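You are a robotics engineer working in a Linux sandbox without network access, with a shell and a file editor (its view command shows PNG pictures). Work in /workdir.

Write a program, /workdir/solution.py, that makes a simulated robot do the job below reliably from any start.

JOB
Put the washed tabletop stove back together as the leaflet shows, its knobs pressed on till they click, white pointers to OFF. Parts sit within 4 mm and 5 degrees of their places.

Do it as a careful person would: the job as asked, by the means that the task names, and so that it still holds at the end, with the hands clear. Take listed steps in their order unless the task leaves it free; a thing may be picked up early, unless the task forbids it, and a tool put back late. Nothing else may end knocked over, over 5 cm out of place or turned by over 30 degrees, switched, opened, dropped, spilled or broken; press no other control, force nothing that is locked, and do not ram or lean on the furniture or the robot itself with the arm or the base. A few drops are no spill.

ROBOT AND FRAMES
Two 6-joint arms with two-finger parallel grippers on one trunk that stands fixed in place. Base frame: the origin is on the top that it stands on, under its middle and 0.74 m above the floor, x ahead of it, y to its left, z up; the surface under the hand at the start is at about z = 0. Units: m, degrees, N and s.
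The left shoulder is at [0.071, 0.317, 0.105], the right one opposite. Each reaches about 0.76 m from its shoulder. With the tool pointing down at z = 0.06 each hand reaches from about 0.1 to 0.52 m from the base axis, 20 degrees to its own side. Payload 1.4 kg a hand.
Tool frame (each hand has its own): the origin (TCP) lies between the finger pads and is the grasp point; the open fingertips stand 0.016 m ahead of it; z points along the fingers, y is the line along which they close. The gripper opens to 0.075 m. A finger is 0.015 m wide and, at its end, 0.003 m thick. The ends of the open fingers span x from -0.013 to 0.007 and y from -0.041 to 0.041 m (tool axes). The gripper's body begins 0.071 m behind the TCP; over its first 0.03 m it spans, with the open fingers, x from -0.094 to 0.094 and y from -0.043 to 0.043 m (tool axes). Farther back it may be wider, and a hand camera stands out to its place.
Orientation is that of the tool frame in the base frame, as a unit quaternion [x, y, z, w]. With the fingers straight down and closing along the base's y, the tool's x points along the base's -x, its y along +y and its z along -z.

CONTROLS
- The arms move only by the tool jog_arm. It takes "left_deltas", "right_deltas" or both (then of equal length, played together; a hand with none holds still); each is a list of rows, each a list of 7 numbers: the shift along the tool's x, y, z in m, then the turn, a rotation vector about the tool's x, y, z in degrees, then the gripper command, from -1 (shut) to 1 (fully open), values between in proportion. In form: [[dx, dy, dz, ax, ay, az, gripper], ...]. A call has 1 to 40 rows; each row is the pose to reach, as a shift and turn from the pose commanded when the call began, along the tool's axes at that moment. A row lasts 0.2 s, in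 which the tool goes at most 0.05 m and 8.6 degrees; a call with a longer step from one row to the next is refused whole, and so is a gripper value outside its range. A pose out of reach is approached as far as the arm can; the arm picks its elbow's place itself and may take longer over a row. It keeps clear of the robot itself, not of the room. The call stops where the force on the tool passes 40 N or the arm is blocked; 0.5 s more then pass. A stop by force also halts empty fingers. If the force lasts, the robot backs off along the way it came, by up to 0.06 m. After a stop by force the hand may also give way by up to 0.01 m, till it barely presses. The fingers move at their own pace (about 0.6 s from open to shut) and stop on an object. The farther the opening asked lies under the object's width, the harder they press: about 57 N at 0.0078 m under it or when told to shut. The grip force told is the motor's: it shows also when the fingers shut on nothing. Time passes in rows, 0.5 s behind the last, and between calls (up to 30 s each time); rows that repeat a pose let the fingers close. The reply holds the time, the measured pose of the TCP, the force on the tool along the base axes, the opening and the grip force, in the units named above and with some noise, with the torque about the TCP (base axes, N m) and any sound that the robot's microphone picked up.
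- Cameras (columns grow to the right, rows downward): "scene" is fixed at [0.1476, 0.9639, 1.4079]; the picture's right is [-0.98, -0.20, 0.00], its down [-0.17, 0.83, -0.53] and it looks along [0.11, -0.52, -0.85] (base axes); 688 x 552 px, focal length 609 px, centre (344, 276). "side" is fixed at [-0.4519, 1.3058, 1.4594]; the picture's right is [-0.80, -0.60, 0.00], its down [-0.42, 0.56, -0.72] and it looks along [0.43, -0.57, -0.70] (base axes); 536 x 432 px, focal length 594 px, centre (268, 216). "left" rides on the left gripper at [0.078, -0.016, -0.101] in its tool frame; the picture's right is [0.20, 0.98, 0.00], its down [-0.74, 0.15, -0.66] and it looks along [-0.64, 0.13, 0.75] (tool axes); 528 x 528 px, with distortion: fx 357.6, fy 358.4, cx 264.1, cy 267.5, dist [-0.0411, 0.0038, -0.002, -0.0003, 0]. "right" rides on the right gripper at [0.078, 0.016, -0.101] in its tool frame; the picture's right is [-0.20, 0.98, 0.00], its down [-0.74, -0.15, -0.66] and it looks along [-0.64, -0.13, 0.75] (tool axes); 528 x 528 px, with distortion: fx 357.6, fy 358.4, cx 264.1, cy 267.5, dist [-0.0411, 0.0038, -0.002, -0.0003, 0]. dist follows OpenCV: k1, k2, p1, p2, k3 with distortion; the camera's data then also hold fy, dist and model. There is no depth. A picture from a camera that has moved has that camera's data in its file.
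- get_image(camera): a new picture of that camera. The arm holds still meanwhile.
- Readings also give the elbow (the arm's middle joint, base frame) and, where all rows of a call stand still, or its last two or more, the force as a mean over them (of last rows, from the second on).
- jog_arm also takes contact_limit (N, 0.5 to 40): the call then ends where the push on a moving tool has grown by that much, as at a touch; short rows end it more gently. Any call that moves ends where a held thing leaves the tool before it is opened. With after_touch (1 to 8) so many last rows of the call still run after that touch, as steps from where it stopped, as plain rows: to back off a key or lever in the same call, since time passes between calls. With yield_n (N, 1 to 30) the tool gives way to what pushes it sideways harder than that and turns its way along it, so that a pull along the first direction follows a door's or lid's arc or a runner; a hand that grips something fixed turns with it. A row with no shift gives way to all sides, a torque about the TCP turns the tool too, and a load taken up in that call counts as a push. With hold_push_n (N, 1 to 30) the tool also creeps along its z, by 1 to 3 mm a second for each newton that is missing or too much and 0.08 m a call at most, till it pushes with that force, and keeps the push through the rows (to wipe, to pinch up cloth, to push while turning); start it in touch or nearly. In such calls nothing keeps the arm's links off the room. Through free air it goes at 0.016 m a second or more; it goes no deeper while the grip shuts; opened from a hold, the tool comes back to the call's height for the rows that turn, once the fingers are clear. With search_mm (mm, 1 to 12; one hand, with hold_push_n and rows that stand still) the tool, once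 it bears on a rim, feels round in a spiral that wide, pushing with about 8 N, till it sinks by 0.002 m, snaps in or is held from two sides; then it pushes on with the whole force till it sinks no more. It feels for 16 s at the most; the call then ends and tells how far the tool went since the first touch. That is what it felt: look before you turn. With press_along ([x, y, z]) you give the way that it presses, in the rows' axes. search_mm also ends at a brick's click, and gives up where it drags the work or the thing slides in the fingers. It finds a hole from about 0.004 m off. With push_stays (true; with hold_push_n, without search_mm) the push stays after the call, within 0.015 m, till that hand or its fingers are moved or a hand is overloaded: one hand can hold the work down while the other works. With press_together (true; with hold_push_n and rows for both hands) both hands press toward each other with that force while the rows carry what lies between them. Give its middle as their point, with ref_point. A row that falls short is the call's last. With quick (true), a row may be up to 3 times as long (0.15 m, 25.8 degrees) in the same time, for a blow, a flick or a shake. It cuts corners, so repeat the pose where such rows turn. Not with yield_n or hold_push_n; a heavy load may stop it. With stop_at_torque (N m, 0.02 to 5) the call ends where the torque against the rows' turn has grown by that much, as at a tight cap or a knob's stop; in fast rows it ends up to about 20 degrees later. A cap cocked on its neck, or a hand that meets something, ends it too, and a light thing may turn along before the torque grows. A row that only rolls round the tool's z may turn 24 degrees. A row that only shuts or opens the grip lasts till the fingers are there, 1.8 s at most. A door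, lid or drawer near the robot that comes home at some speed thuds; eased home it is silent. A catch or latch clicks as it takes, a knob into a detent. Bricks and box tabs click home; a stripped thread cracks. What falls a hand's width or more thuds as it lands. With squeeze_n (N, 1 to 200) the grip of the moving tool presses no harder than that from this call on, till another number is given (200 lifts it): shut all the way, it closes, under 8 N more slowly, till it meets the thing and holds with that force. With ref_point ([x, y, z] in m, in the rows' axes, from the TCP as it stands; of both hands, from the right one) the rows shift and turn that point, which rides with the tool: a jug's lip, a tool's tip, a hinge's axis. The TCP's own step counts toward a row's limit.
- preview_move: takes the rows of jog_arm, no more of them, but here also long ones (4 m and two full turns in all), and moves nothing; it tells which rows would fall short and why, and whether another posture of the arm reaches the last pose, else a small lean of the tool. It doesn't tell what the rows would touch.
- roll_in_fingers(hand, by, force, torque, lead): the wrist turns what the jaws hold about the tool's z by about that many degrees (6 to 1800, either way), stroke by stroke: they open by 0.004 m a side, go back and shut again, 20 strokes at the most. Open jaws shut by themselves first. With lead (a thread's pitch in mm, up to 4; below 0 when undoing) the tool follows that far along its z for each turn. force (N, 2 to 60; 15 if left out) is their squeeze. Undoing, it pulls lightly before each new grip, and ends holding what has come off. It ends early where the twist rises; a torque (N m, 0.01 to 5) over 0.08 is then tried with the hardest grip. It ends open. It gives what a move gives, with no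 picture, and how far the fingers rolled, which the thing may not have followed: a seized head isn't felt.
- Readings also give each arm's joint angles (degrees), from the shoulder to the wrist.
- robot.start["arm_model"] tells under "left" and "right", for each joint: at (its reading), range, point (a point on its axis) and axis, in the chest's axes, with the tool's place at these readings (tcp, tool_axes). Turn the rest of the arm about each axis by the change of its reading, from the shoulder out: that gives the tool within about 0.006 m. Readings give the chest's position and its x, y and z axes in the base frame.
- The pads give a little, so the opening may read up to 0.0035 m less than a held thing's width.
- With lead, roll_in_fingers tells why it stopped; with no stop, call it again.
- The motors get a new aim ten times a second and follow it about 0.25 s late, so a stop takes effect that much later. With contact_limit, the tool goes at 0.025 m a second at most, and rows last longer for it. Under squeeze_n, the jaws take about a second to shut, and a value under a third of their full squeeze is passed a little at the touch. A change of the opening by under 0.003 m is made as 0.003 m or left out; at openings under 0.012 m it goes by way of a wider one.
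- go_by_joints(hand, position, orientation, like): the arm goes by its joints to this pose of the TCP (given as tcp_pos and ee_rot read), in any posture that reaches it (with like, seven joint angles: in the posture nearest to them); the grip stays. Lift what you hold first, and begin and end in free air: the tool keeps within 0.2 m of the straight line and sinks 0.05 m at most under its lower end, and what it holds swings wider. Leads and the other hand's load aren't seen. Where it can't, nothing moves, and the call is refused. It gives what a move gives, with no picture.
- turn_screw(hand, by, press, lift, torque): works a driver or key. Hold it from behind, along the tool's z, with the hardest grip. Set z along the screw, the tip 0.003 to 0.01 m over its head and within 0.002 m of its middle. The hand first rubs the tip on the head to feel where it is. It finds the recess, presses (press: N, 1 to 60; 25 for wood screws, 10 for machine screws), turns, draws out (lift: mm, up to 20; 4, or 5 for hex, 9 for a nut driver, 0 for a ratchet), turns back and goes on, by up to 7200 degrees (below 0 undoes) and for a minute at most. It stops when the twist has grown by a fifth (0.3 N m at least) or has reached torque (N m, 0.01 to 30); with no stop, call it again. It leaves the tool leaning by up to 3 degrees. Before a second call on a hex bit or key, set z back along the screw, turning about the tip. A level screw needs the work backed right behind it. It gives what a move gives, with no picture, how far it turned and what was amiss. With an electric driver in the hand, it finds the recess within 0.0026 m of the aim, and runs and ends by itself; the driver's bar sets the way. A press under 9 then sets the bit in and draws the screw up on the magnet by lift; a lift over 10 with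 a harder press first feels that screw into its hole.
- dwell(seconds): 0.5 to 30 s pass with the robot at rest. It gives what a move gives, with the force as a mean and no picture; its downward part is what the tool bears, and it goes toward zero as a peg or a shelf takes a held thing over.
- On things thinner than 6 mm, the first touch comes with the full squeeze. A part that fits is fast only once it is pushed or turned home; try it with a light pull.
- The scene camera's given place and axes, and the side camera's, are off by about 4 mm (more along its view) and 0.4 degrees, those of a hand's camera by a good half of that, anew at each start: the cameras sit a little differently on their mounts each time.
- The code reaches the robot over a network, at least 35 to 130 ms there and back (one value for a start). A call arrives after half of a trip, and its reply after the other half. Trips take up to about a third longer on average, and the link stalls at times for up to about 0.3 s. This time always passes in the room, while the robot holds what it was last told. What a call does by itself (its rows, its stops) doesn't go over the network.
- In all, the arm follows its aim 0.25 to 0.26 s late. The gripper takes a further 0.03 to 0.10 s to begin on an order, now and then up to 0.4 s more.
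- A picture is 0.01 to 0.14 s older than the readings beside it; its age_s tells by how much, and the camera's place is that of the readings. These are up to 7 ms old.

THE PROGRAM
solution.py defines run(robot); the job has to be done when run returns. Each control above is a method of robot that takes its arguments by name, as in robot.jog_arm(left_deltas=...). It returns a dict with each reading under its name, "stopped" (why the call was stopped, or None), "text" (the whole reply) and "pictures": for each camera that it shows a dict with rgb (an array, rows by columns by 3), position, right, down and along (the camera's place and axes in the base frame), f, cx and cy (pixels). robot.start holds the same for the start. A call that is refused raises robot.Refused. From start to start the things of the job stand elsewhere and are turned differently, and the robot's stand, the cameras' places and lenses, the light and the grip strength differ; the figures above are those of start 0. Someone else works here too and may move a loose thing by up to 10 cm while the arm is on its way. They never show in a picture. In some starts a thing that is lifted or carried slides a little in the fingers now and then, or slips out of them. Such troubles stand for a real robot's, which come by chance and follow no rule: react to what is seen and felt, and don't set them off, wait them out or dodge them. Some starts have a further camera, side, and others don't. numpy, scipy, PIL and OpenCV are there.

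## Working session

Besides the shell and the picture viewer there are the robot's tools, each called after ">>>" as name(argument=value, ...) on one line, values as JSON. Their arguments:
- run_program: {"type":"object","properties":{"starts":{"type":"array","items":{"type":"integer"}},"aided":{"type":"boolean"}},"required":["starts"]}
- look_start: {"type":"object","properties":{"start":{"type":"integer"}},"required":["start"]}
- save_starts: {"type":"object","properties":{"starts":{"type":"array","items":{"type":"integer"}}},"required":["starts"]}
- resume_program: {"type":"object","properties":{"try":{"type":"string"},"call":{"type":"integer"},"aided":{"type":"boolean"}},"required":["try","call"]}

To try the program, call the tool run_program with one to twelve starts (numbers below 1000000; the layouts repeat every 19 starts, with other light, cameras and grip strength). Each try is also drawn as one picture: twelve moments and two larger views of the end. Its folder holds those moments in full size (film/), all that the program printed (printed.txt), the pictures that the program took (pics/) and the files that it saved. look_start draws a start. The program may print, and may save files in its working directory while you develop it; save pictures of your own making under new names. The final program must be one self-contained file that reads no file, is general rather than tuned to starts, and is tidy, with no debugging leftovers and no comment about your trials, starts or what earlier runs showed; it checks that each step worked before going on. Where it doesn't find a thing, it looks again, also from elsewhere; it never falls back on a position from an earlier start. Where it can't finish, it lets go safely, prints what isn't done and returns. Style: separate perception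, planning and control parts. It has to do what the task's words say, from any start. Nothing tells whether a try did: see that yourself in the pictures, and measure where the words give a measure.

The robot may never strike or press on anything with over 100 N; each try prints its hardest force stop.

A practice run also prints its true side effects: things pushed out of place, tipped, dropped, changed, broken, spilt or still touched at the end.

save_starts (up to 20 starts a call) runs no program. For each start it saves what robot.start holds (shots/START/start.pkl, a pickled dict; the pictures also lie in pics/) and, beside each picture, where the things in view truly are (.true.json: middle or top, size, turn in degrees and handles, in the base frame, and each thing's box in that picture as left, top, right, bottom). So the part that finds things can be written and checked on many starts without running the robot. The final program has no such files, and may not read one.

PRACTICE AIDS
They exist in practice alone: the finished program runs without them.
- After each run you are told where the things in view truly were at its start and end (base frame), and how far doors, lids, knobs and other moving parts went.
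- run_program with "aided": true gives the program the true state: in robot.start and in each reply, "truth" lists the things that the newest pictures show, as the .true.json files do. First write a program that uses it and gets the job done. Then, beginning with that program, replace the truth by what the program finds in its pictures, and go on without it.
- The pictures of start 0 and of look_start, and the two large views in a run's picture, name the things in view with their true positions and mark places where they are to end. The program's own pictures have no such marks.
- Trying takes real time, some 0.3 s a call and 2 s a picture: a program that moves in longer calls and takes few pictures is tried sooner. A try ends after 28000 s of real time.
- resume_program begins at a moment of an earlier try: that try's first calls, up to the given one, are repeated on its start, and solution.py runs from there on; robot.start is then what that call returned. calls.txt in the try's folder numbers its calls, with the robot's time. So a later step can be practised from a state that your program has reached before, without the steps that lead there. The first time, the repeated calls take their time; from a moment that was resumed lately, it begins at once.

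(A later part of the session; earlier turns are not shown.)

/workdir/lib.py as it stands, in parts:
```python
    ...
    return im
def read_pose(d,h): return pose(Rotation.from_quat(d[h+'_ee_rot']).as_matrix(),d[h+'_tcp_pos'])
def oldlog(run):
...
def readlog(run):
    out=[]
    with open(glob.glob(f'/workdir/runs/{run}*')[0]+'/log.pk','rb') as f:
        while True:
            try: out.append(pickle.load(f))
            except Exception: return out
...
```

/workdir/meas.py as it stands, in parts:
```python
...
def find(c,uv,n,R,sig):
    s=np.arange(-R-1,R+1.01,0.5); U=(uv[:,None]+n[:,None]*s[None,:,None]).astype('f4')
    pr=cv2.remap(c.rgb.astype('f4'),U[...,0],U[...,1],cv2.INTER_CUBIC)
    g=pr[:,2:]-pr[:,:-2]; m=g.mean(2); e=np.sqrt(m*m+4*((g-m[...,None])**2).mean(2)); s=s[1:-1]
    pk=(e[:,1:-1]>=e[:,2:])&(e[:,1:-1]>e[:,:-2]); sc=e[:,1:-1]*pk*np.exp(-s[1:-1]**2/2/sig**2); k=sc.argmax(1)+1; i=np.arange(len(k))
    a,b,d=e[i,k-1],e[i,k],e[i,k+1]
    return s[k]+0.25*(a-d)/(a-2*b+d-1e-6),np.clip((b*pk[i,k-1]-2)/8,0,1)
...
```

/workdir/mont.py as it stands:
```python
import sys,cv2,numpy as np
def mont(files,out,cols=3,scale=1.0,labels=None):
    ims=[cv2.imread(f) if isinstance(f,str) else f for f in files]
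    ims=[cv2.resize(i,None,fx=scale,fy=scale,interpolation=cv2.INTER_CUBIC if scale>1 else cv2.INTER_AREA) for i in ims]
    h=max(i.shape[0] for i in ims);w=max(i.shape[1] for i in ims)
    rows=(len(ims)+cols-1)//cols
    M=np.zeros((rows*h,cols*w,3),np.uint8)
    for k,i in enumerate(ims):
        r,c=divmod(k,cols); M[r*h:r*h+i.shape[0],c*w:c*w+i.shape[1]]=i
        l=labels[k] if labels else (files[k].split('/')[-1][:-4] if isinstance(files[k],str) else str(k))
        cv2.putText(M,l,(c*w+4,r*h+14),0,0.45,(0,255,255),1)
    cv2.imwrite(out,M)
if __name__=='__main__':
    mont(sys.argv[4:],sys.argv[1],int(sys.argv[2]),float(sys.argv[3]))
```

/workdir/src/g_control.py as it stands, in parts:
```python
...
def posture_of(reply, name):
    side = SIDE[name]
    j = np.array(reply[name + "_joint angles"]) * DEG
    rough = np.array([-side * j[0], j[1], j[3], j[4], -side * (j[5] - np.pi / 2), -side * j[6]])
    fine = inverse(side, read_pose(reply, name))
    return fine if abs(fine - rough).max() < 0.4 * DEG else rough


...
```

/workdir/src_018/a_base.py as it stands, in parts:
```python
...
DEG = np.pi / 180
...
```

>>> run_program(starts=[70,141,143,144,139,140,133,136,138,134,148,147], aided=true)

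```text
start 70: the program ran to its end; ended at 1701 s after 740 calls; force stops 0; side effects: none; picture: runs/020_start70/film.png
truly, at the start (base frame, m): green tabletop stove middle [0.336, 0.139, 0.04], turned -91.0 degrees; drip bowl middle [0.499, -0.23, 0.017], turned -164.0 degrees; large flame ring middle [0.467, 0.536, 0.019], turned -91.0 degrees; large flame cover middle [0.338, -0.224, 0.017], turned -91.0 degrees; pot support middle [0.346, 0.694, 0.033], turned -97.0 degrees; drip bowl middle [0.523, -0.43, 0.017], turned -80.0 degrees; small flame ring middle [0.581, 0.563, 0.016], turned -115.0 degrees; small flame cover middle [0.194, -0.369, 0.017], turned -86.0 degrees; pot support middle [0.358, 0.516, 0.033], turned 98.0 degrees; drip bowl middle [0.311, -0.428, 0.017], turned -131.0 degrees; medium flame ring middle [0.523, 0.411, 0.016], turned 73.0 degrees; medium flame cover middle [0.317, -0.302, 0.017], turned -147.0 degrees; pot support middle [0.493, 0.661, 0.033], turned -91.0 degrees; wind guard middle [0.384, -0.14, 0.048], turned -1.0 degrees; red stove knob middle [0.144, 0.474, 0.013], turned -110.0 degrees; red stove knob middle [0.16, 0.583, 0.013], turned 89.0 degrees
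truly, at the end (base frame, m): green tabletop stove middle [0.336, 0.139, 0.04], turned -91.0 degrees; drip bowl middle [0.344, -0.005, 0.062], turned -129.0 degrees; large flame ring middle [0.349, 0.284, 0.076], turned -74.0 degrees; large flame cover middle [0.348, 0.284, 0.085], turned -51.0 degrees; pot support middle [0.344, -0.005, 0.078], turned 179.0 degrees; drip bowl middle [0.347, 0.14, 0.062], turned -28.0 degrees; small flame ring middle [0.346, 0.14, 0.076], turned -162.0 degrees; small flame cover middle [0.346, 0.14, 0.085], turned 22.0 degrees; pot support middle [0.346, 0.139, 0.078], turned -1.0 degrees; drip bowl middle [0.348, 0.285, 0.062], turned -109.0 degrees; medium flame ring middle [0.345, -0.006, 0.076], turned 102.0 degrees; medium flame cover middle [0.345, -0.006, 0.085], turned -106.0 degrees; pot support middle [0.348, 0.283, 0.078], turned 179.0 degrees; wind guard middle [0.422, 0.137, 0.093], turned -91.0 degrees; red stove knob middle [0.249, -0.005, 0.071], turned -92.0 degrees; red stove knob middle [0.251, 0.14, 0.071], turned -91.0 degrees
533 Setback: the guard's first end missed its clip
740 The stove is back together.
740 cpu 206 clock 1701.3

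start 141: the program ran to its end; ended at 1719 s after 758 calls; force stops 0; side effects: none; picture: runs/020_start141/film.png
truly, at the start (base frame, m): green tabletop stove middle [0.316, 0.103, 0.04], turned -88.0 degrees; drip bowl middle [0.465, -0.37, 0.017], turned -90.0 degrees; large flame cover middle [0.354, -0.255, 0.017], turned 9.0 degrees; pot support middle [0.333, 0.67, 0.033], turned 91.0 degrees; drip bowl middle [0.496, -0.518, 0.017], turned -174.0 degrees; small flame ring middle [0.554, 0.366, 0.019], turned -6.0 degrees; small flame cover middle [0.265, -0.333, 0.017], turned -135.0 degrees; pot support middle [0.34, 0.44, 0.033], turned -90.0 degrees; drip bowl middle [0.222, -0.459, 0.017], turned 20.0 degrees; medium flame ring middle [0.575, 0.475, 0.017], turned -110.0 degrees; medium flame cover middle [0.259, -0.264, 0.017], turned -89.0 degrees; pot support middle [0.54, 0.644, 0.032], turned -60.0 degrees; wind guard middle [0.393, -0.199, 0.048], turned 1.0 degrees; red stove knob middle [0.181, 0.578, 0.019], turned -36.0 degrees; red stove knob middle [0.137, 0.515, 0.013], turned -124.0 degrees; red stove knob middle [0.161, 0.405, 0.013], turned -14.0 degrees
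truly, at the end (base frame, m): green tabletop stove middle [0.316, 0.103, 0.04], turned -88.0 degrees; drip bowl middle [0.332, -0.04, 0.062], turned 2.0 degrees; large flame ring middle [0.322, 0.249, 0.076], turned -122.0 degrees; large flame cover middle [0.322, 0.249, 0.085], turned -180.0 degrees; pot support middle [0.328, 0.103, 0.078], turned 2.0 degrees; drip bowl middle [0.323, 0.25, 0.062], turned -20.0 degrees; small flame ring middle [0.327, 0.104, 0.076], turned -76.0 degrees; small flame cover middle [0.326, 0.104, 0.085], turned -53.0 degrees; pot support middle [0.334, -0.039, 0.078], turned -178.0 degrees; drip bowl middle [0.326, 0.105, 0.062], turned 136.0 degrees; medium flame ring middle [0.332, -0.042, 0.076], turned -161.0 degrees; medium flame cover middle [0.331, -0.042, 0.085], turned 14.0 degrees; pot support middle [0.321, 0.249, 0.078], turned -178.0 degrees; wind guard middle [0.404, 0.108, 0.093], turned 92.0 degrees; red stove knob middle [0.226, 0.245, 0.071], turned -89.0 degrees; red stove knob middle [0.231, 0.1, 0.071], turned -89.0 degrees
481 Setback: the pot support doesn't rest as it should
583 Setback: the guard's second end missed its clip
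758 The stove is back together.
758 cpu 172 clock 1719.2

start 143: the program ran to its end; ended at 2079 s after 838 calls; force stops 0; side effects: none; picture: runs/020_start143/film.png
truly, at the start (base frame, m): green tabletop stove middle [0.313, 0.097, 0.04], turned -89.0 degrees; drip bowl middle [0.523, -0.266, 0.017], turned -1.0 degrees; large flame ring middle [0.499, 0.516, 0.019], turned 17.0 degrees; large flame cover middle [0.352, -0.278, 0.017], turned -90.0 degrees; pot support middle [0.34, 0.6, 0.033], turned -90.0 degrees; drip bowl middle [0.533, -0.445, 0.017], turned 58.0 degrees; small flame ring middle [0.58, 0.499, 0.015], turned -130.0 degrees; small flame cover middle [0.292, -0.328, 0.017], turned -90.0 degrees; pot support middle [0.34, 0.44, 0.033], turned -90.0 degrees; drip bowl middle [0.351, -0.473, 0.017], turned -139.0 degrees; medium flame ring middle [0.464, 0.389, 0.019], turned -116.0 degrees; medium flame cover middle [0.262, -0.258, 0.017], turned -90.0 degrees; pot support middle [0.512, 0.664, 0.033], turned 177.0 degrees; wind guard middle [0.396, -0.194, 0.048], turned 0.0 degrees; red stove knob middle [0.167, 0.51, 0.013], turned 64.0 degrees; red stove knob middle [0.136, 0.454, 0.013], turned -68.0 degrees
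truly, at the end (base frame, m): green tabletop stove middle [0.313, 0.097, 0.04], turned -89.0 degrees; drip bowl middle [0.327, -0.047, 0.062], turned 50.0 degrees; large flame ring middle [0.32, 0.242, 0.076], turned -17.0 degrees; large flame cover middle [0.32, 0.242, 0.085], turned 54.0 degrees; pot support middle [0.324, 0.097, 0.078], turned -179.0 degrees; drip bowl middle [0.323, 0.098, 0.062], turned 123.0 degrees; small flame ring middle [0.323, 0.097, 0.076], turned 167.0 degrees; small flame cover middle [0.323, 0.097, 0.085], turned -27.0 degrees; pot support middle [0.328, -0.048, 0.078], turned -179.0 degrees; drip bowl middle [0.319, 0.242, 0.062], turned -90.0 degrees; medium flame ring middle [0.326, -0.048, 0.076], turned -178.0 degrees; medium flame cover middle [0.325, -0.048, 0.085], turned 23.0 degrees; pot support middle [0.32, 0.241, 0.078], turned 91.0 degrees; wind guard middle [0.399, 0.1, 0.093], turned 91.0 degrees; red stove knob middle [0.228, 0.095, 0.071], turned -88.0 degrees; red stove knob middle [0.225, 0.24, 0.071], turned -90.0 degrees
276 Setback: no small flame ring is within reach
659 Setback: the guard's first end missed its clip
838 The stove is back together.
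838 cpu 330 clock 2079.2

start 144: the program ran to its end; ended at 1498 s after 634 calls; force stops 0; side effects: none; picture: runs/020_start144/film.png
truly, at the start (base frame, m): green tabletop stove middle [0.323, 0.098, 0.04], turned -88.0 degrees; drip bowl middle [0.551, -0.293, 0.017], turned 137.0 degrees; large flame ring middle [0.465, 0.475, 0.019], turned -90.0 degrees; large flame cover middle [0.382, -0.296, 0.017], turned -86.0 degrees; pot support middle [0.34, 0.6, 0.033], turned -90.0 degrees; drip bowl middle [0.523, -0.484, 0.017], turned -114.0 degrees; small flame ring middle [0.553, 0.419, 0.019], turned -87.0 degrees; small flame cover middle [0.358, -0.381, 0.017], turned -2.0 degrees; pot support middle [0.34, 0.44, 0.033], turned -90.0 degrees; drip bowl middle [0.292, -0.506, 0.016], turned -106.0 degrees; medium flame ring middle [0.465, 0.398, 0.019], turned -90.0 degrees; medium flame cover middle [0.257, -0.33, 0.017], turned 72.0 degrees; pot support middle [0.49, 0.6, 0.033], turned -90.0 degrees; wind guard middle [0.38, -0.179, 0.048], turned 2.0 degrees; red stove knob middle [0.208, 0.632, 0.023], turned -35.0 degrees; red stove knob middle [0.204, 0.512, 0.023], turned 58.0 degrees
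truly, at the end (base frame, m): green tabletop stove middle [0.323, 0.098, 0.04], turned -88.0 degrees; drip bowl middle [0.338, -0.046, 0.062], turned -155.0 degrees; large flame ring middle [0.328, 0.242, 0.076], turned -81.0 degrees; large flame cover middle [0.328, 0.242, 0.085], turned 26.0 degrees; pot support middle [0.332, 0.098, 0.078], turned 92.0 degrees; drip bowl middle [0.329, 0.244, 0.062], turned -50.0 degrees; small flame ring middle [0.334, 0.098, 0.076], turned -146.0 degrees; small flame cover middle [0.333, 0.097, 0.085], turned 70.0 degrees; pot support middle [0.339, -0.047, 0.078], turned -178.0 degrees; drip bowl middle [0.334, 0.099, 0.062], turned 17.0 degrees; medium flame ring middle [0.338, -0.047, 0.076], turned -170.0 degrees; medium flame cover middle [0.338, -0.047, 0.085], turned 127.0 degrees; pot support middle [0.329, 0.243, 0.078], turned -178.0 degrees; wind guard middle [0.409, 0.102, 0.093], turned 92.0 degrees; red stove knob middle [0.238, 0.094, 0.071], turned -89.0 degrees; red stove knob middle [0.232, 0.239, 0.071], turned -89.0 degrees
68 Setback: the drip bowl isn't where it was
404 Setback: the pot support isn't under the hand
634 The stove is back together.
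634 cpu 185 clock 1498.1

start 139: the program ran to its end; ended at 1522 s after 653 calls; force stops 0; side effects: none; picture: runs/020_start139/film.png
truly, at the start (base frame, m): green tabletop stove middle [0.271, 0.092, 0.04], turned -88.0 degrees; drip bowl middle [0.529, -0.262, 0.016], turned -90.0 degrees; large flame ring middle [0.418, 0.483, 0.019], turned -89.0 degrees; large flame cover middle [0.27, -0.492, 0.017], turned -15.0 degrees; pot support middle [0.244, 0.642, 0.033], turned 159.0 degrees; drip bowl middle [0.478, -0.416, 0.017], turned 56.0 degrees; small flame ring middle [0.532, 0.5, 0.015], turned 129.0 degrees; small flame cover middle [0.269, -0.334, 0.017], turned 51.0 degrees; pot support middle [0.293, 0.447, 0.033], turned -89.0 degrees; drip bowl middle [0.143, -0.436, 0.017], turned 168.0 degrees; medium flame ring middle [0.419, 0.406, 0.019], turned -89.0 degrees; medium flame cover middle [0.258, -0.247, 0.017], turned -20.0 degrees; pot support middle [0.418, 0.643, 0.033], turned -5.0 degrees; wind guard middle [0.331, -0.188, 0.048], turned 1.0 degrees; red stove knob middle [0.125, 0.416, 0.013], turned 11.0 degrees; red stove knob middle [0.081, 0.473, 0.013], turned 104.0 degrees
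truly, at the end (base frame, m): green tabletop stove middle [0.271, 0.092, 0.04], turned -88.0 degrees; drip bowl middle [0.276, 0.237, 0.062], turned -36.0 degrees; large flame ring middle [0.277, 0.236, 0.076], turned -128.0 degrees; large flame cover middle [0.276, 0.237, 0.085], turned 124.0 degrees; pot support middle [0.29, -0.052, 0.078], turned 93.0 degrees; drip bowl middle [0.288, -0.052, 0.062], turned 135.0 degrees; small flame ring middle [0.282, 0.093, 0.076], turned 80.0 degrees; small flame cover middle [0.282, 0.092, 0.085], turned 114.0 degrees; pot support middle [0.282, 0.093, 0.078], turned -178.0 degrees; drip bowl middle [0.281, 0.093, 0.062], turned 38.0 degrees; medium flame ring middle [0.288, -0.053, 0.076], turned 180.0 degrees; medium flame cover middle [0.288, -0.052, 0.085], turned 93.0 degrees; pot support middle [0.277, 0.236, 0.078], turned -88.0 degrees; wind guard middle [0.359, 0.095, 0.093], turned 92.0 degrees; red stove knob middle [0.095, 0.32, 0.012], turned -117.0 degrees; red stove knob middle [0.186, 0.088, 0.071], turned -89.0 degrees
580 Setback: the left arm was held up: out of reach
611 Setback: the left arm was held up: out of reach
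624 Setback: the left arm was held up: out of reach
625 Setback: the left arm was held up: out of reach
626 Setback: the left arm was held up: out of reach
627 Setback: the left arm was held up: out of reach
628 Setback: the left arm was held up: out of reach
630 Setback: the left arm was held up: out of reach
631 REFUSED go_by_joints it found no way there; nothing moved
632 Setback: the left arm was held up: out of reach
634 Setback: the left arm was held up: out of reach
634 REFUSED go_by_joints it found no way there; nothing moved
635 Setback: the left arm was held up: out of reach
635 REFUSED go_by_joints it found no way there; nothing moved
636 Setback: the left arm was held up: out of reach
636 REFUSED go_by_joints it found no way there; nothing moved
637 Setback: the left arm was held up: out of reach
637 REFUSED go_by_joints it found no way there; nothing moved
638 Setback: the left arm was held up: out of reach
638 REFUSED go_by_joints it found no way there; nothing moved
639 Setback: the left arm was held up: out of reach
639 REFUSED go_by_joints it found no way there; nothing moved
640 Setback: the left arm was held up: out of reach
640 REFUSED go_by_joints it found no way there; nothing moved
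641 Setback: the left arm was held up: out of reach
641 REFUSED go_by_joints it found no way there; nothing moved
642 Setback: the left arm was held up: out of reach
642 Setback: no knob could be put on
642 REFUSED go_by_joints it found no way there; nothing moved
643 Not put on: knob.
643 cpu 215 clock 1522.0

start 140: the program ran to its end; ended at 1540 s after 668 calls; force stops 0; side effects: none; picture: runs/020_start140/film.png
truly, at the start (base frame, m): green tabletop stove middle [0.32, 0.1, 0.04], turned -90.0 degrees; drip bowl middle [0.553, -0.271, 0.017], turned -96.0 degrees; large flame ring middle [0.473, 0.477, 0.019], turned -90.0 degrees; large flame cover middle [0.336, -0.239, 0.017], turned -179.0 degrees; pot support middle [0.373, 0.639, 0.033], turned -5.0 degrees; drip bowl middle [0.516, -0.451, 0.017], turned -107.0 degrees; small flame ring middle [0.545, 0.4, 0.019], turned 82.0 degrees; small flame cover middle [0.28, -0.312, 0.017], turned -91.0 degrees; pot support middle [0.368, 0.418, 0.033], turned -87.0 degrees; drip bowl middle [0.238, -0.505, 0.015], turned -129.0 degrees; medium flame ring middle [0.473, 0.4, 0.019], turned -90.0 degrees; medium flame cover middle [0.354, -0.34, 0.017], turned -68.0 degrees; pot support middle [0.543, 0.608, 0.033], turned -69.0 degrees; wind guard middle [0.388, -0.18, 0.048], turned -1.0 degrees; red stove knob middle [0.226, 0.488, 0.023], turned -94.0 degrees; red stove knob middle [0.147, 0.494, 0.013], turned 97.0 degrees
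truly, at the end (base frame, m): green tabletop stove middle [0.32, 0.1, 0.04], turned -90.0 degrees; drip bowl middle [0.331, 0.101, 0.062], turned -56.0 degrees; large flame ring middle [0.331, 0.245, 0.076], turned -127.0 degrees; large flame cover middle [0.331, 0.245, 0.085], turned -19.0 degrees; pot support middle [0.332, 0.099, 0.078], turned -90.0 degrees; drip bowl middle [0.331, 0.245, 0.062], turned -9.0 degrees; small flame ring middle [0.331, 0.099, 0.076], turned 32.0 degrees; small flame cover middle [0.331, 0.1, 0.085], turned -30.0 degrees; pot support middle [0.332, -0.044, 0.078], turned -180.0 degrees; drip bowl middle [0.33, -0.044, 0.062], turned -17.0 degrees; medium flame ring middle [0.33, -0.045, 0.076], turned -174.0 degrees; medium flame cover middle [0.33, -0.045, 0.085], turned -18.0 degrees; pot support middle [0.331, 0.244, 0.078], turned 180.0 degrees; wind guard middle [0.407, 0.101, 0.093], turned 90.0 degrees; red stove knob middle [0.235, -0.045, 0.071], turned -91.0 degrees; red stove knob middle [0.235, 0.1, 0.071], turned -90.0 degrees
668 The stove is back together.
668 cpu 132 clock 1539.7

start 133: the program ran to its end; ended at 1938 s after 777 calls; force stops 0; side effects: none; picture: runs/020_start133/film.png
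truly, at the start (base frame, m): green tabletop stove middle [0.32, 0.1, 0.04], turned -90.0 degrees; drip bowl middle [0.554, -0.3, 0.017], turned -91.0 degrees; large flame ring middle [0.47, 0.488, 0.019], turned -89.0 degrees; large flame cover middle [0.341, -0.281, 0.017], turned -92.0 degrees; pot support middle [0.342, 0.61, 0.033], turned -89.0 degrees; drip bowl middle [0.439, -0.482, 0.017], turned 80.0 degrees; small flame ring middle [0.559, 0.394, 0.019], turned 81.0 degrees; small flame cover middle [0.316, -0.391, 0.017], turned 162.0 degrees; pot support middle [0.346, 0.45, 0.033], turned -89.0 degrees; drip bowl middle [0.203, -0.478, 0.017], turned 87.0 degrees; medium flame ring middle [0.488, 0.378, 0.019], turned 156.0 degrees; medium flame cover middle [0.257, -0.288, 0.017], turned 9.0 degrees; pot support middle [0.536, 0.667, 0.031], turned -87.0 degrees; wind guard middle [0.388, -0.198, 0.048], turned -2.0 degrees; red stove knob middle [0.22, 0.461, 0.023], turned 124.0 degrees; red stove knob middle [0.147, 0.467, 0.013], turned -36.0 degrees
truly, at the end (base frame, m): green tabletop stove middle [0.32, 0.1, 0.04], turned -90.0 degrees; drip bowl middle [0.331, -0.044, 0.062], turned -14.0 degrees; large flame ring middle [0.331, 0.245, 0.076], turned -124.0 degrees; large flame cover middle [0.331, 0.246, 0.085], turned 81.0 degrees; pot support middle [0.331, 0.1, 0.078], turned -180.0 degrees; drip bowl middle [0.332, 0.244, 0.062], turned -162.0 degrees; small flame ring middle [0.331, 0.101, 0.076], turned 31.0 degrees; small flame cover middle [0.332, 0.101, 0.085], turned -129.0 degrees; pot support middle [0.332, -0.043, 0.078], turned -180.0 degrees; drip bowl middle [0.331, 0.099, 0.062], turned 138.0 degrees; medium flame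 ring middle [0.33, -0.045, 0.076], turned 43.0 degrees; medium flame cover middle [0.33, -0.044, 0.085], turned 52.0 degrees; pot support middle [0.332, 0.244, 0.078], turned 180.0 degrees; wind guard middle [0.407, 0.101, 0.093], turned 90.0 degrees; red stove knob middle [0.235, -0.045, 0.071], turned -91.0 degrees; red stove knob middle [0.235, 0.1, 0.071], turned -91.0 degrees
495 Setback: the pot support doesn't rest as it should
777 The stove is back together.
777 cpu 213 clock 1938.0

start 136: the program ran to its end; ended at 2259 s after 899 calls; force stops 0; side effects: none; picture: runs/020_start136/film.png
truly, at the start (base frame, m): green tabletop stove middle [0.33, -0.195, 0.04], turned -86.0 degrees; drip bowl middle [0.569, -0.682, 0.017], turned 169.0 degrees; large flame ring middle [0.558, 0.059, 0.016], turned 12.0 degrees; large flame cover middle [0.358, -0.773, 0.017], turned 152.0 degrees; pot support middle [0.369, 0.323, 0.033], turned -178.0 degrees; drip bowl middle [0.481, -0.815, 0.015], turned -169.0 degrees; small flame ring middle [0.45, 0.157, 0.019], turned -179.0 degrees; small flame cover middle [0.362, -0.651, 0.017], turned -83.0 degrees; pot support middle [0.34, 0.14, 0.033], turned -90.0 degrees; drip bowl middle [0.214, -0.763, 0.017], turned -64.0 degrees; medium flame ring middle [0.465, 0.098, 0.019], turned -90.0 degrees; medium flame cover middle [0.256, -0.545, 0.017], turned -91.0 degrees; pot support middle [0.515, 0.279, 0.033], turned 86.0 degrees; wind guard middle [0.393, -0.484, 0.048], turned -1.0 degrees; red stove knob middle [0.221, 0.25, 0.023], turned -19.0 degrees; red stove knob middle [0.142, 0.166, 0.013], turned -14.0 degrees
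truly, at the end (base frame, m): green tabletop stove middle [0.33, -0.195, 0.04], turned -86.0 degrees; drip bowl middle [0.341, -0.195, 0.062], turned -168.0 degrees; large flame ring middle [0.331, -0.051, 0.076], turned 34.0 degrees; large flame cover middle [0.331, -0.05, 0.085], turned -105.0 degrees; pot support middle [0.331, -0.05, 0.078], turned 94.0 degrees; drip bowl middle [0.35, -0.338, 0.062], turned -154.0 degrees; small flame ring middle [0.34, -0.195, 0.076], turned 95.0 degrees; small flame cover middle [0.34, -0.195, 0.085], turned -8.0 degrees; pot support middle [0.352, -0.339, 0.078], turned -176.0 degrees; drip bowl middle [0.33, -0.049, 0.062], turned 19.0 degrees; medium flame ring middle [0.352, -0.339, 0.076], turned -127.0 degrees; medium flame cover middle [0.351, -0.338, 0.085], turned -45.0 degrees; pot support middle [0.342, -0.195, 0.078], turned 4.0 degrees; wind guard middle [0.417, -0.189, 0.093], turned 94.0 degrees; red stove knob middle [0.245, -0.201, 0.071], turned -86.0 degrees; red stove knob middle [0.255, -0.346, 0.071], turned -86.0 degrees
189 Setback: the drip bowl doesn't rest as it should
363 Setback: the large flame ring doesn't rest as it should
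645 Setback: the right arm was held up: stopped in row 9 (right hand): the held thing left the tool; the commanded pose is now the measured one
680 Setback: a move is out of the right arm's reach
840 Setback: the left arm was held up: out of reach
844 Setback: the left arm was held up: out of reach
848 Setback: the left arm was held up: out of reach
852 Setback: the left arm was held up: out of reach
899 The stove is back together.
899 cpu 343 clock 2258.6

start 138: the program ran to its end; ended at 4810 s after 1163 calls; force stops 0; side effects: none; picture: runs/020_start138/film.png
truly, at the start (base frame, m): green tabletop stove middle [0.329, -0.1, 0.04], turned -86.0 degrees; drip bowl middle [0.537, -0.537, 0.017], turned 9.0 degrees; large flame ring middle [0.544, 0.266, 0.019], turned 109.0 degrees; large flame cover middle [0.387, -0.501, 0.017], turned -129.0 degrees; pot support middle [0.338, 0.456, 0.033], turned 95.0 degrees; drip bowl middle [0.49, -0.685, 0.017], turned 48.0 degrees; small flame ring middle [0.547, 0.148, 0.015], turned -137.0 degrees; small flame cover middle [0.357, -0.694, 0.017], turned 94.0 degrees; pot support middle [0.321, 0.242, 0.033], turned 175.0 degrees; drip bowl middle [0.224, -0.709, 0.017], turned -139.0 degrees; medium flame ring middle [0.465, 0.198, 0.019], turned -90.0 degrees; medium flame cover middle [0.26, -0.478, 0.017], turned -93.0 degrees; pot support middle [0.519, 0.468, 0.032], turned 172.0 degrees; wind guard middle [0.398, -0.42, 0.048], turned -3.0 degrees; red stove knob middle [0.26, 0.354, 0.023], turned 43.0 degrees; red stove knob middle [0.165, 0.229, 0.013], turned -89.0 degrees
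truly, at the end (base frame, m): green tabletop stove middle [0.329, -0.1, 0.04], turned -86.0 degrees; drip bowl middle [0.339, -0.099, 0.062], turned 163.0 degrees; large flame ring middle [0.331, 0.045, 0.076], turned 68.0 degrees; large flame cover middle [0.32, 0.058, 0.091], turned 47.0 degrees; pot support middle [0.34, -0.1, 0.078], turned 4.0 degrees; drip bowl middle [0.349, -0.245, 0.062], turned 154.0 degrees; small flame ring middle [0.34, -0.1, 0.076], turned 176.0 degrees; small flame cover middle [0.339, -0.1, 0.085], turned -25.0 degrees; pot support middle [0.351, -0.246, 0.078], turned -177.0 degrees; drip bowl middle [0.329, 0.045, 0.062], turned -4.0 degrees; medium flame ring middle [0.349, -0.245, 0.076], turned 180.0 degrees; medium flame cover middle [0.349, -0.244, 0.085], turned -17.0 degrees; pot support middle [0.33, 0.044, 0.084], turned 17.0 degrees; wind guard middle [0.398, -0.42, 0.048], turned -3.0 degrees; red stove knob middle [0.26, 0.354, 0.023], turned 43.0 degrees; red stove knob middle [0.165, 0.229, 0.013], turned -89.0 degrees
225 Setback: the fingers missed the small flame ring
261 Setback: the small flame ring doesn't rest as it should
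544 Setback: the pot support doesn't go home
592 Setback: the pot support doesn't rest as it should
654 Setback: no pot support is within reach
710 Setback: no pot support is within reach
768 Setback: no pot support is within reach
826 Setback: no pot support is within reach
882 Setback: no pot support is within reach
934 Setback: no pot support is within reach
992 Setback: no pot support is within reach
1046 Setback: no pot support is within reach
1104 Setback: no pot support is within reach
1162 Setback: no pot support is within reach
1162 Setback: no pot support could be put on
1163 Not put on: pot support, wind guard, knob, knob, knob.
1163 cpu 2282 clock 4810.3

start 134: the program ran to its end; ended at 608 s after 224 calls; force stops 0; side effects: none; picture: runs/020_start134/film.png
truly, at the start (base frame, m): green tabletop stove middle [0.31, 0.001, 0.04], turned -87.0 degrees; drip bowl middle [0.475, -0.402, 0.017], turned 78.0 degrees; large flame ring middle [0.455, 0.331, 0.019], turned 151.0 degrees; large flame cover middle [0.352, -0.371, 0.017], turned -90.0 degrees; pot support middle [0.34, 0.5, 0.033], turned -90.0 degrees; drip bowl middle [0.525, -0.611, 0.016], turned -103.0 degrees; small flame ring middle [0.557, 0.372, 0.019], turned 108.0 degrees; small flame cover middle [0.319, -0.468, 0.017], turned 0.0 degrees; pot support middle [0.337, 0.357, 0.033], turned 84.0 degrees; drip bowl middle [0.23, -0.583, 0.017], turned -100.0 degrees; medium flame ring middle [0.549, 0.255, 0.017], turned 38.0 degrees; medium flame cover middle [0.262, -0.352, 0.017], turned -90.0 degrees; pot support middle [0.522, 0.54, 0.033], turned -65.0 degrees; wind guard middle [0.396, -0.287, 0.048], turned 0.0 degrees; red stove knob middle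 [0.155, 0.402, 0.013], turned -71.0 degrees; red stove knob middle [0.178, 0.467, 0.019], turned 9.0 degrees
truly, at the end (base frame, m): green tabletop stove middle [0.31, 0.001, 0.04], turned -87.0 degrees; drip bowl middle [0.322, 0.001, 0.062], turned 107.0 degrees; large flame ring middle [0.455, 0.331, 0.019], turned 151.0 degrees; large flame cover middle [0.352, -0.371, 0.017], turned -90.0 degrees; pot support middle [0.34, 0.5, 0.033], turned -90.0 degrees; drip bowl middle [0.328, -0.143, 0.062], turned -11.0 degrees; small flame ring middle [0.557, 0.372, 0.019], turned 108.0 degrees; small flame cover middle [0.319, -0.468, 0.017], turned 0.0 degrees; pot support middle [0.337, 0.357, 0.033], turned 84.0 degrees; drip bowl middle [0.316, 0.146, 0.062], turned 110.0 degrees; medium flame ring middle [0.616, 0.22, 0.01], turned -25.0 degrees; medium flame cover middle [0.262, -0.352, 0.017], turned -90.0 degrees; pot support middle [0.522, 0.54, 0.033], turned -65.0 degrees; wind guard middle [0.396, -0.287, 0.048], turned 0.0 degrees; red stove knob middle [0.155, 0.402, 0.013], turned -71.0 degrees; red stove knob middle [0.178, 0.467, 0.019], turned 9.0 degrees
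152 Setback: the fingers missed the medium flame ring
172 Setback: the fingers missed the medium flame ring
190 Setback: the fingers missed the medium flame ring
193 Setback: no medium flame ring is within reach
208 Setback: the fingers missed the medium flame ring
211 Setback: no medium flame ring is within reach
213 Setback: no medium flame ring is within reach
215 Setback: no medium flame ring is within reach
217 Setback: no medium flame ring is within reach
219 Setback: no medium flame ring is within reach
221 Setback: no medium flame ring is within reach
223 Setback: no medium flame ring is within reach
223 Setback: no medium flame ring could be put on
224 Not put on: large flame ring, small flame ring, medium flame ring, large flame cover, small flame cover, medium flame cover, pot support, pot support, pot support, wind guard, knob, knob, knob.
224 cpu 140 clock 607.7

start 148: the program ran to its end; ended at 1861 s after 747 calls; force stops 0; side effects: none; picture: runs/020_start148/film.png
truly, at the start (base frame, m): green tabletop stove middle [0.313, 0.063, 0.04], turned -91.0 degrees; drip bowl middle [0.513, -0.355, 0.017], turned 72.0 degrees; large flame ring middle [0.565, 0.317, 0.016], turned -177.0 degrees; large flame cover middle [0.4, -0.352, 0.017], turned 93.0 degrees; pot support middle [0.34, 0.55, 0.033], turned -90.0 degrees; drip bowl middle [0.503, -0.571, 0.016], turned 72.0 degrees; small flame ring middle [0.535, 0.39, 0.019], turned -90.0 degrees; small flame cover middle [0.292, -0.424, 0.017], turned 60.0 degrees; pot support middle [0.34, 0.39, 0.033], turned -90.0 degrees; drip bowl middle [0.33, -0.55, 0.017], turned -123.0 degrees; medium flame ring middle [0.461, 0.395, 0.019], turned 72.0 degrees; pot support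 middle [0.534, 0.61, 0.031], turned -68.0 degrees; wind guard middle [0.399, -0.244, 0.048], turned -2.0 degrees; red stove knob middle [0.154, 0.473, 0.013], turned 58.0 degrees; red stove knob middle [0.231, 0.605, 0.023], turned 173.0 degrees; red stove knob middle [0.166, 0.357, 0.013], turned -88.0 degrees
truly, at the end (base frame, m): green tabletop stove middle [0.313, 0.063, 0.04], turned -91.0 degrees; drip bowl middle [0.324, 0.064, 0.062], turned 88.0 degrees; large flame ring middle [0.326, 0.208, 0.076], turned -126.0 degrees; large flame cover middle [0.325, 0.208, 0.085], turned -159.0 degrees; pot support middle [0.324, 0.062, 0.078], turned 179.0 degrees; drip bowl middle [0.321, -0.082, 0.062], turned -162.0 degrees; small flame ring middle [0.323, 0.062, 0.076], turned 116.0 degrees; small flame cover middle [0.323, 0.062, 0.085], turned 139.0 degrees; pot support middle [0.321, -0.084, 0.078], turned 179.0 degrees; drip bowl middle [0.325, 0.207, 0.062], turned -14.0 degrees; medium flame ring middle [0.322, -0.083, 0.076], turned -1.0 degrees; medium flame cover middle [0.321, -0.083, 0.085], turned 11.0 degrees; pot support middle [0.325, 0.208, 0.078], turned 179.0 degrees; wind guard middle [0.439, 0.049, 0.03], turned 88.0 degrees; red stove knob middle [0.154, 0.473, 0.013], turned 58.0 degrees; red stove knob middle [0.231, 0.605, 0.023], turned 173.0 degrees
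467 Setback: the pot support doesn't rest as it should
522 Setback: a move is out of the right arm's reach
530 Setback: a move is out of the right arm's reach
537 Setback: a move is out of the right arm's reach
544 Setback: a move is out of the right arm's reach
551 Setback: a move is out of the right arm's reach
558 Setback: a move is out of the right arm's reach
565 Setback: a move is out of the right arm's reach
573 Setback: a move is out of the right arm's reach
574 Setback: the wind guard doesn't go home
590 Setback: the wind guard isn't under the hand
618 Setback: the fingers missed the wind guard
651 Setback: the fingers missed the wind guard
681 Setback: the fingers missed the wind guard
692 Setback: no wind guard is within reach
701 Setback: no wind guard is within reach
710 Setback: no wind guard is within reach
719 Setback: no wind guard is within reach
728 Setback: no wind guard is within reach
737 Setback: no wind guard is within reach
746 Setback: no wind guard is within reach
746 Setback: no wind guard could be put on
747 Not put on: wind guard, knob, knob, knob.
747 cpu 223 clock 1861.1

start 147: the program ran to its end; ended at 1707 s after 637 calls; force stops 0; side effects: none; picture: runs/020_start147/film.png
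truly, at the start (base frame, m): green tabletop stove middle [0.263, -0.001, 0.04], turned -89.0 degrees; drip bowl middle [0.414, -0.386, 0.017], turned -89.0 degrees; large flame ring middle [0.415, 0.375, 0.019], turned -90.0 degrees; large flame cover middle [0.299, -0.373, 0.017], turned -89.0 degrees; pot support middle [0.29, 0.5, 0.033], turned -90.0 degrees; drip bowl middle [0.361, -0.601, 0.017], turned 70.0 degrees; small flame ring middle [0.508, 0.262, 0.019], turned 117.0 degrees; small flame cover middle [0.24, -0.424, 0.017], turned -89.0 degrees; pot support middle [0.29, 0.34, 0.033], turned -90.0 degrees; drip bowl middle [0.196, -0.557, 0.017], turned 174.0 degrees; medium flame ring middle [0.388, 0.45, 0.019], turned 96.0 degrees; medium flame cover middle [0.208, -0.354, 0.017], turned -89.0 degrees; pot support middle [0.51, 0.528, 0.032], turned -156.0 degrees; wind guard middle [0.343, -0.288, 0.048], turned 1.0 degrees; red stove knob middle [0.129, 0.351, 0.019], turned -165.0 degrees; red stove knob middle [0.086, 0.477, 0.013], turned -167.0 degrees
truly, at the end (base frame, m): green tabletop stove middle [0.263, -0.001, 0.04], turned -89.0 degrees; drip bowl middle [0.277, -0.145, 0.062], turned -46.0 degrees; large flame ring middle [0.27, 0.144, 0.076], turned -139.0 degrees; large flame cover middle [0.27, 0.144, 0.085], turned -35.0 degrees; pot support middle [0.277, -0.145, 0.078], turned -179.0 degrees; drip bowl middle [0.274, 0.0, 0.062], turned 164.0 degrees; small flame ring middle [0.274, -0.001, 0.076], turned 39.0 degrees; small flame cover middle [0.273, -0.001, 0.085], turned 3.0 degrees; pot support middle [0.274, -0.001, 0.078], turned -179.0 degrees; drip bowl middle [0.27, 0.145, 0.062], turned -95.0 degrees;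 medium flame ring middle [0.277, -0.146, 0.076], turned 14.0 degrees; medium flame cover middle [0.277, -0.146, 0.085], turned 4.0 degrees; pot support middle [0.271, 0.144, 0.078], turned 91.0 degrees; wind guard middle [0.349, 0.002, 0.093], turned 91.0 degrees; red stove knob middle [0.129, 0.351, 0.019], turned -165.0 degrees; red stove knob middle [0.178, -0.003, 0.071], turned -90.0 degrees
569 Setback: the left arm was held up: out of reach
574 Setback: the left arm was held up: out of reach
581 Setback: the left arm was held up: out of reach
586 Setback: the left arm was held up: out of reach
586 REFUSED go_by_joints it found no way there; nothing moved
593 Setback: the left arm was held up: out of reach
598 Setback: the left arm was held up: out of reach
605 Setback: the left arm was held up: out of reach
610 Setback: the left arm was held up: out of reach
617 Setback: the left arm was held up: out of reach
625 Setback: the left arm was held up: out of reach
630 Setback: the left arm was held up: out of reach
635 Setback: the knob isn't under the hand
635 Setback: no knob could be put on
636 Not put on: knob.
636 cpu 401 clock 1707.0
```

```bash
cd /workdir; export OMP_NUM_THREADS=1; cat calls.py; cat > o.py <<'E'
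from lib import *
def reach(run):
    L=readlog(run); n=0; prev=None; runs={e[2]['n']:e[2] for e in L if e[0]=='note' and e[1]=='run'}
    for e in L:
        if e[0] in('note','start','refused'): continue
        n+=1
        if 'out of reach' in e[2].get('text',''):
            r=runs.get(n); arm=[k for k in e[1] if k.endswith('deltas')][0][:-7]
            t=e[2]['text']; i=t.find('out of reach')
            print(run,n,r and r['tag'],arm,'q',(posture_of(e[2],arm)/DEG).round(),'goal',r and (r['last']/DEG).round(),'tcp',e[2][arm+'_tcp_pos'],'|',t[max(0,i-80):i+130].replace('\n',' '))
for r in sys.argv[1:]: reach(r)
E
python3 o.py 020_start139 020_start147 020_start136 | cut -c1-420 | awk 'NR<=6 || NR>19'
```

```text
from lib import *
def calls(run):
    L=readlog(run); n=0; R={}
    for e in L:
        if e[0] not in('note','start','refused'): n+=1; R[n]=e
    return L,R
if __name__=='__main__':
  L,R=calls(sys.argv[1])
  for k in range(int(sys.argv[2]),int(sys.argv[3])+1):
    name,kw,r=R[k]
    if name=='get_image': print(k,'img',kw); continue
    h='left' if 'left_deltas' in kw or kw.get('hand')=='left' else 'right'
    print(k,name,h,len(kw.get(h+'_deltas',[])),np.array(r[h+'_tcp_pos'])*1e3,(posture_of(r,h)/DEG).round(1),r[h+'_ft_force'],r[h+'_gripper_width'],r.get('heard'),(r['stopped'] or '')[:60])
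020_start139 580 travel left q [ 57. -28. 136.  71.  -7. -44.] goal [ 57. -26. 137.  70.  -7. -45.] tcp [0.1331, 0.3934, 0.0754] | .9, 0.0, 136.2, 71.3, 96.9, 44.5] left_elbow: [0.0041, 0.213, 0.3379] left hand out of reach, approached as far as the arm can: row 6 (row 6: the arm would meet the robot's body; short by 0.005 m and 0.0 degree
020_start139 611 travel left q [ 57. -27. 136.  71.  -6. -43.] goal [ 57. -27. 137.  70.  -7. -45.] tcp [0.1348, 0.3937, 0.0748] | 1, 0.0, 136.0, 71.0, 96.0, 43.3] left_elbow: [0.0061, 0.2149, 0.3399] left hand out of reach, approached as far as the arm can: row 8 (row 8: the arm would meet the robot's body; short by 0.003 m and 1.0 degree
020_start139 624 travel left q [ 59. -31. 132.  84.  -1. -36.] goal [-19. -16. 119.  83.   0. -21.] tcp [0.1197, 0.3546, 0.106] | , 0.0, 132.3, 84.2, 91.1, 36.1] left_elbow: [-0.0001, 0.2009, 0.3311] left hand out of reach, approached as far as the arm can: row 6 (row 6: the arm would meet the robot's body; short by 0.008 m and 4.0 degree
020_start139 625 follow left q [ 59. -31. 132.  84.  -1. -36.] goal [ 58. -30. 128.  89.  -1. -37.] tcp [0.1197, 0.3547, 0.106] | , 0.0, 132.3, 84.2, 91.1, 36.1] left_elbow: [-0.0001, 0.2009, 0.3311] left hand out of reach, approached as far as the arm can: row 2 (row 2: the arm would meet the robot's body; short by 0.008 m and 1.0 degree
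020_start139 626 follow left q [ 59. -31. 132.  84.  -1. -36.] goal [ 58. -30. 128.  89.  -1. -37.] tcp [0.1197, 0.3547, 0.1061] | , 0.0, 132.3, 84.2, 91.1, 36.1] left_elbow: [-0.0001, 0.2009, 0.3311] left hand out of reach, approached as far as the arm can: row 2 (row 2: the arm would meet the robot's body; short by 0.008 m and 1.0 degree
020_start139 627 follow left q [ 59. -31. 132.  84.  -1. -36.] goal [ 58. -30. 128.  89.  -1. -37.] tcp [0.1196, 0.355, 0.1063] | , 0.0, 132.2, 84.2, 91.1, 35.7] left_elbow: [-0.0001, 0.2009, 0.3311] left hand out of reach, approached as far as the arm can: row 2 (row 2: the arm would meet the robot's body; short by 0.008 m and 1.0 degree
020_start147 574 travel left q [ 60. -24. 136.  77.   2. -15.] goal [ 76. -10. 137.  81.  10. -17.] tcp [0.1171, 0.363, 0.0811] | .6, 0.0, 135.7, 77.3, 87.5, 14.8] left_elbow: [0.0169, 0.225, 0.3471] left hand out of reach, approached as far as the arm can: row 5 (row 5: the arm would meet the robot's body; short by 0.003 m and 5.0 degree
020_start147 581 rehearse left q [ 45. -22. 137.  77.  -0. -15.] goal [ 47. -20. 143.  69.  -2. -14.] tcp [0.1223, 0.3481, 0.0762] | 2.3, 0.0, 136.6, 77.3, 90.4, 14.9] left_elbow: [0.0042, 0.243, 0.349] left hand out of reach, approached as far as the arm can: row 4 (row 4: the arm would meet the robot's body; short by 0.006 m and 0.0 degree
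020_start147 586 travel left q [ 54. -27. 136.  78.  -1. -21.] goal [ 60. -14. 134.  83.  -0. -35.] tcp [0.118, 0.3588, 0.0843] | 6.5, 0.0, 135.7, 78.2, 91.4, 21.4] left_elbow: [0.002, 0.221, 0.3409] left hand out of reach, approached as far as the arm can: row 5 (row 5: the arm would meet the robot's body; short by 0.005 m and 8.0 degree
020_start147 593 rehearse left q [ 45. -22. 137.  77.  -0. -15.] goal [ 47. -20. 143.  69.  -2. -13.] tcp [0.1217, 0.3481, 0.0762] | 4, 0.0, 136.6, 77.4, 90.3, 15.0] left_elbow: [0.0039, 0.2429, 0.3491] left hand out of reach, approached as far as the arm can: row 4 (row 4: the arm would meet the robot's body; short by 0.006 m and 0.0 degree
020_start147 598 travel left q [ 59. -25. 136.  78.   2. -15.] goal [ 76. -10. 137.  81.  10. -17.] tcp [0.1166, 0.3613, 0.0826] | .1, 0.0, 135.8, 77.6, 88.1, 15.0] left_elbow: [0.0121, 0.221, 0.3441] left hand out of reach, approached as far as the arm can: row 5 (row 5: the arm would meet the robot's body; short by 0.004 m and 7.0 degree
020_start147 605 rehearse left q [ 19. -22. 139.  76. -15. -32.] goal [ 20. -20. 145.  69. -17. -31.] tcp [0.1228, 0.3439, 0.066] | 7, 0.0, 139.1, 76.4, 105.2, 31.6] left_elbow: [-0.0141, 0.2752, 0.35] left hand out of reach, approached as far as the arm can: row 6 (row 6: the arm would meet the robot's body; short by 0.003 m and 0.0 degree
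020_start147 610 travel left q [ 54. -25. 135.  78.  -2. -23.] goal [ 60. -14. 134.  83.  -0. -36.] tcp [0.1177, 0.3604, 0.0838] | .9, 0.0, 135.3, 78.4, 92.0, 23.2] left_elbow: [0.0071, 0.226, 0.3447] left hand out of reach, approached as far as the arm can: row 5 (row 5: the arm would meet the robot's body; short by 0.003 m and 6.0 degree
020_start147 617 rehearse left q [  8. -17. 140.  77. -19. -31.] goal [  9. -15. 145.  70. -21. -30.] tcp [0.1199, 0.3423, 0.0626] | 0, 0.0, 140.0, 76.7, 109.3, 30.8] left_elbow: [0.004, 0.2919, 0.3579] left hand out of reach, approached as far as the arm can: row 7 (row 7: the arm would meet the robot's body; short by 0.008 m and 0.0 degree
020_start147 625 rehearse left q [ 49. -12. 134.  79.   2. -12.] goal [ 50.  -8. 140.  70.   1. -10.] tcp [0.1216, 0.3457, 0.0755] | .8, 0.0, 134.5, 79.3, 87.6, 11.9] left_elbow: [0.038, 0.2751, 0.3631] left hand out of reach, approached as far as the arm can: row 4 (row 4: the arm would meet the robot's body; short by 0.007 m and 1.0 degree
020_start147 630 travel left q [ 61. -23. 135.  78.   3. -15.] goal [ 76. -10. 137.  81.  10. -17.] tcp [0.1179, 0.3634, 0.0828] | 23.4, 0.0, 135.2, 77.7, 87.2, 14.8] left_elbow: [0.018, 0.226, 0.347] left hand out of reach, approached as far as the arm can: row 5 (row 5: the arm would meet the robot's body; short by 0.003 m and 4.0 degree
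020_start136 624 None left q [-53.  21.  84.  60.  -4. -12.] goal None tcp [0.2942, -0.0072, 0.0994] | 1.5, 0.0, 84.0, 60.2, 94.2, 11.7] left_elbow: [0.1299, 0.207, 0.3511] left hand out of reach, approached as far as the arm can: row 1 (row 1: the arm can't take that pose from this posture; short by 0.0 m and 3
020_start136 840 travel left q [-56. -26. 137.  75.  -9.  47.] goal [-64. -29. 142.  75. -12.  64.] tcp [0.165, 0.2475, 0.0828] | .7, 0.0, 136.6, 74.9, 99.2, -46.5] left_elbow: [0.007, 0.378, 0.3432] left hand out of reach, approached as far as the arm can: row 19 (row 19: the arm would meet the robot's body; short by 0.004 m and 7.0 degr
020_start136 844 travel left q [-22. -33. 135.  76.  -7. -54.] goal [-20. -34. 140.  73.  -8. -72.] tcp [0.1586, 0.2436, 0.0901] | .3, 0.0, 135.1, 75.5, 97.1, 53.6] left_elbow: [-0.056, 0.3469, 0.326] left hand out of reach, approached as far as the arm can: row 6 (row 6: the arm would meet the robot's body; short by 0.003 m and 3.0 degree
020_start136 848 travel left q [-62. -28. 140.  75. -13.  65.] goal [-64. -29. 142.  74. -12.  64.] tcp [0.1731, 0.2467, 0.079] | , 0.0, 139.8, 75.2, 102.7, -65.0] left_elbow: [0.0119, 0.392, 0.3381] left hand out of reach, approached as far as the arm can: row 24 (row 24: the arm would meet the robot's body; short by 0.009 m and 1.0 degr
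020_start136 852 travel left q [-28. -34. 135.  76. -11. -58.] goal [-32. -35. 140.  75. -17. -83.] tcp [0.1575, 0.2431, 0.0915] | 0, 0.0, 134.8, 76.5, 101.3, 58.4] left_elbow: [-0.0521, 0.36, 0.3239] left hand out of reach, approached as far as the arm can: row 6 (row 6: the arm would meet the robot's body; short by 0.004 m and 4.0 degree
```

```bash
cd /workdir; awk '$1>=560 && $1<=632' runs/020_start139/dev.txt | cut -c1-170; echo; awk '$1>=555 && $1<=636' runs/020_start147/dev.txt | cut -c1-170
```

```text
561    reach [-0.   0.7 -0.1]
562    width 0.0109
564    hold 0.82 [ 1.6  0.7  0.2  0.  -0.2 -0. ]
566    hold 0.75 [-0.5 -0.5  0.2 -1.   0.5  0.3]
566    seat [-0.9 -0.1 -0.1] [-1.1 -0.1  0. ]
571    down [ 0.5 -0.5  0.9 -0.1 -0.1 -0.3]
571    down [ 0.5 -0.5  0.9 -0.1 -0.1 -0.3]
572    press None snap
576    rests 0.79 [ 2.4  0.7  0.3 -0.2  1.5 -1.1]
580 Setback: the left arm was held up: out of reach
585    under 0.81 [ 0.2 -2.2  0.4 -0.6  0.  -0.3]
585  > knob 1 left final cost 1.0 lean 0
589    reach [ 0.4 -0.2 -0.6]
590    width 0.0109
592    hold 0.83 [1.7 0.  0.7 0.1 0.1 0.1]
595    hold 0.77 [ 0.3  0.5 -0.6  0.   0.1  0.7]
595    seat [-0.2 -0.6 -0.3] [-0.4 -0.7 -0.2]
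602    down [-0.  -0.6  1.6 -0.2  0.1  0.1]
602    down [-0.  -0.6  1.6 -0.2  0.1  0.1]
603    press None snap
607    rests 0.8 [-0.1  0.1  0.9  0.4  0.1  1. ]
611 Setback: the left arm was held up: out of reach
616    under 0.78 [ 0.6 -0.3 -0.1 -0.5 -0.8 -0.7]
616  > knob 0 left final cost 4.4 lean 0
620    reach [-0.3  0.3  0. ]
621    width 0.0109
623    hold 0.79 [ 1.2  0.3  0.4  0.1 -0.3  0.8]
624 Setback: the left arm was held up: out of reach
625 Setback: the left arm was held up: out of reach
626 Setback: the left arm was held up: out of reach
627 Setback: the left arm was held up: out of reach
628 Setback: the left arm was held up: out of reach
630 Setback: the left arm was held up: out of reach
631 REFUSED go_by_joints it found no way there; nothing moved
632 Setback: the left arm was held up: out of reach

556    down [ 0.1 -0.3  2.2 -0.4 -0.2 -0.2]
556    down [ 0.1 -0.3  2.2 -0.4 -0.2 -0.2]
557    press None snap
561    rests 0.82 [ 1.1  0.6  0.3  0.1 -0.8 -0.7]
567    under 0.79 [ 1.   0.3  0.3 -0.3  0.  -0.2]
567  > knob 0 left stop cost 11.7 lean 12
569 Setback: the left arm was held up: out of reach
574 Setback: the left arm was held up: out of reach
579    under 0.81 [ 1.  -0.6  0.1 -0.3 -0.1  0.1]
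579  > knob 0 left stop cost 14.2 lean 12
581 Setback: the left arm was held up: out of reach
586 Setback: the left arm was held up: out of reach
586 REFUSED go_by_joints it found no way there; nothing moved
591    under 0.8 [ 0.6 -0.4  0.3 -0.1 -0.1 -0.1]
591  > knob 0 left stop cost 16.6 lean 12
593 Setback: the left arm was held up: out of reach
598 Setback: the left arm was held up: out of reach
603    under 0.79 [ 0.6  0.2  0.7  0.1 -0.9  0.5]
603  > knob 0 left stop cost 18.0 lean 21
605 Setback: the left arm was held up: out of reach
610 Setback: the left arm was held up: out of reach
615    under 0.76 [-0.5  0.6  0.3  0.2 -0.6  0.9]
615  > knob 0 left stop cost 19.7 lean 27
617 Setback: the left arm was held up: out of reach
623    under 0.77 [ 0.5  0.2 -0.2 -0.2 -0.5 -0.1]
623  > knob 0 left stop cost 20.3 lean 23
625 Setback: the left arm was held up: out of reach
630 Setback: the left arm was held up: out of reach
635    under 0.1 [ 0.7 10.3 -0.7 -0.4 -0.1 -0.2]
635 Setback: the knob isn't under the hand
635 Setback: no knob could be put on
636 Not put on: knob.
636 cpu 401 clock 1707.0
```

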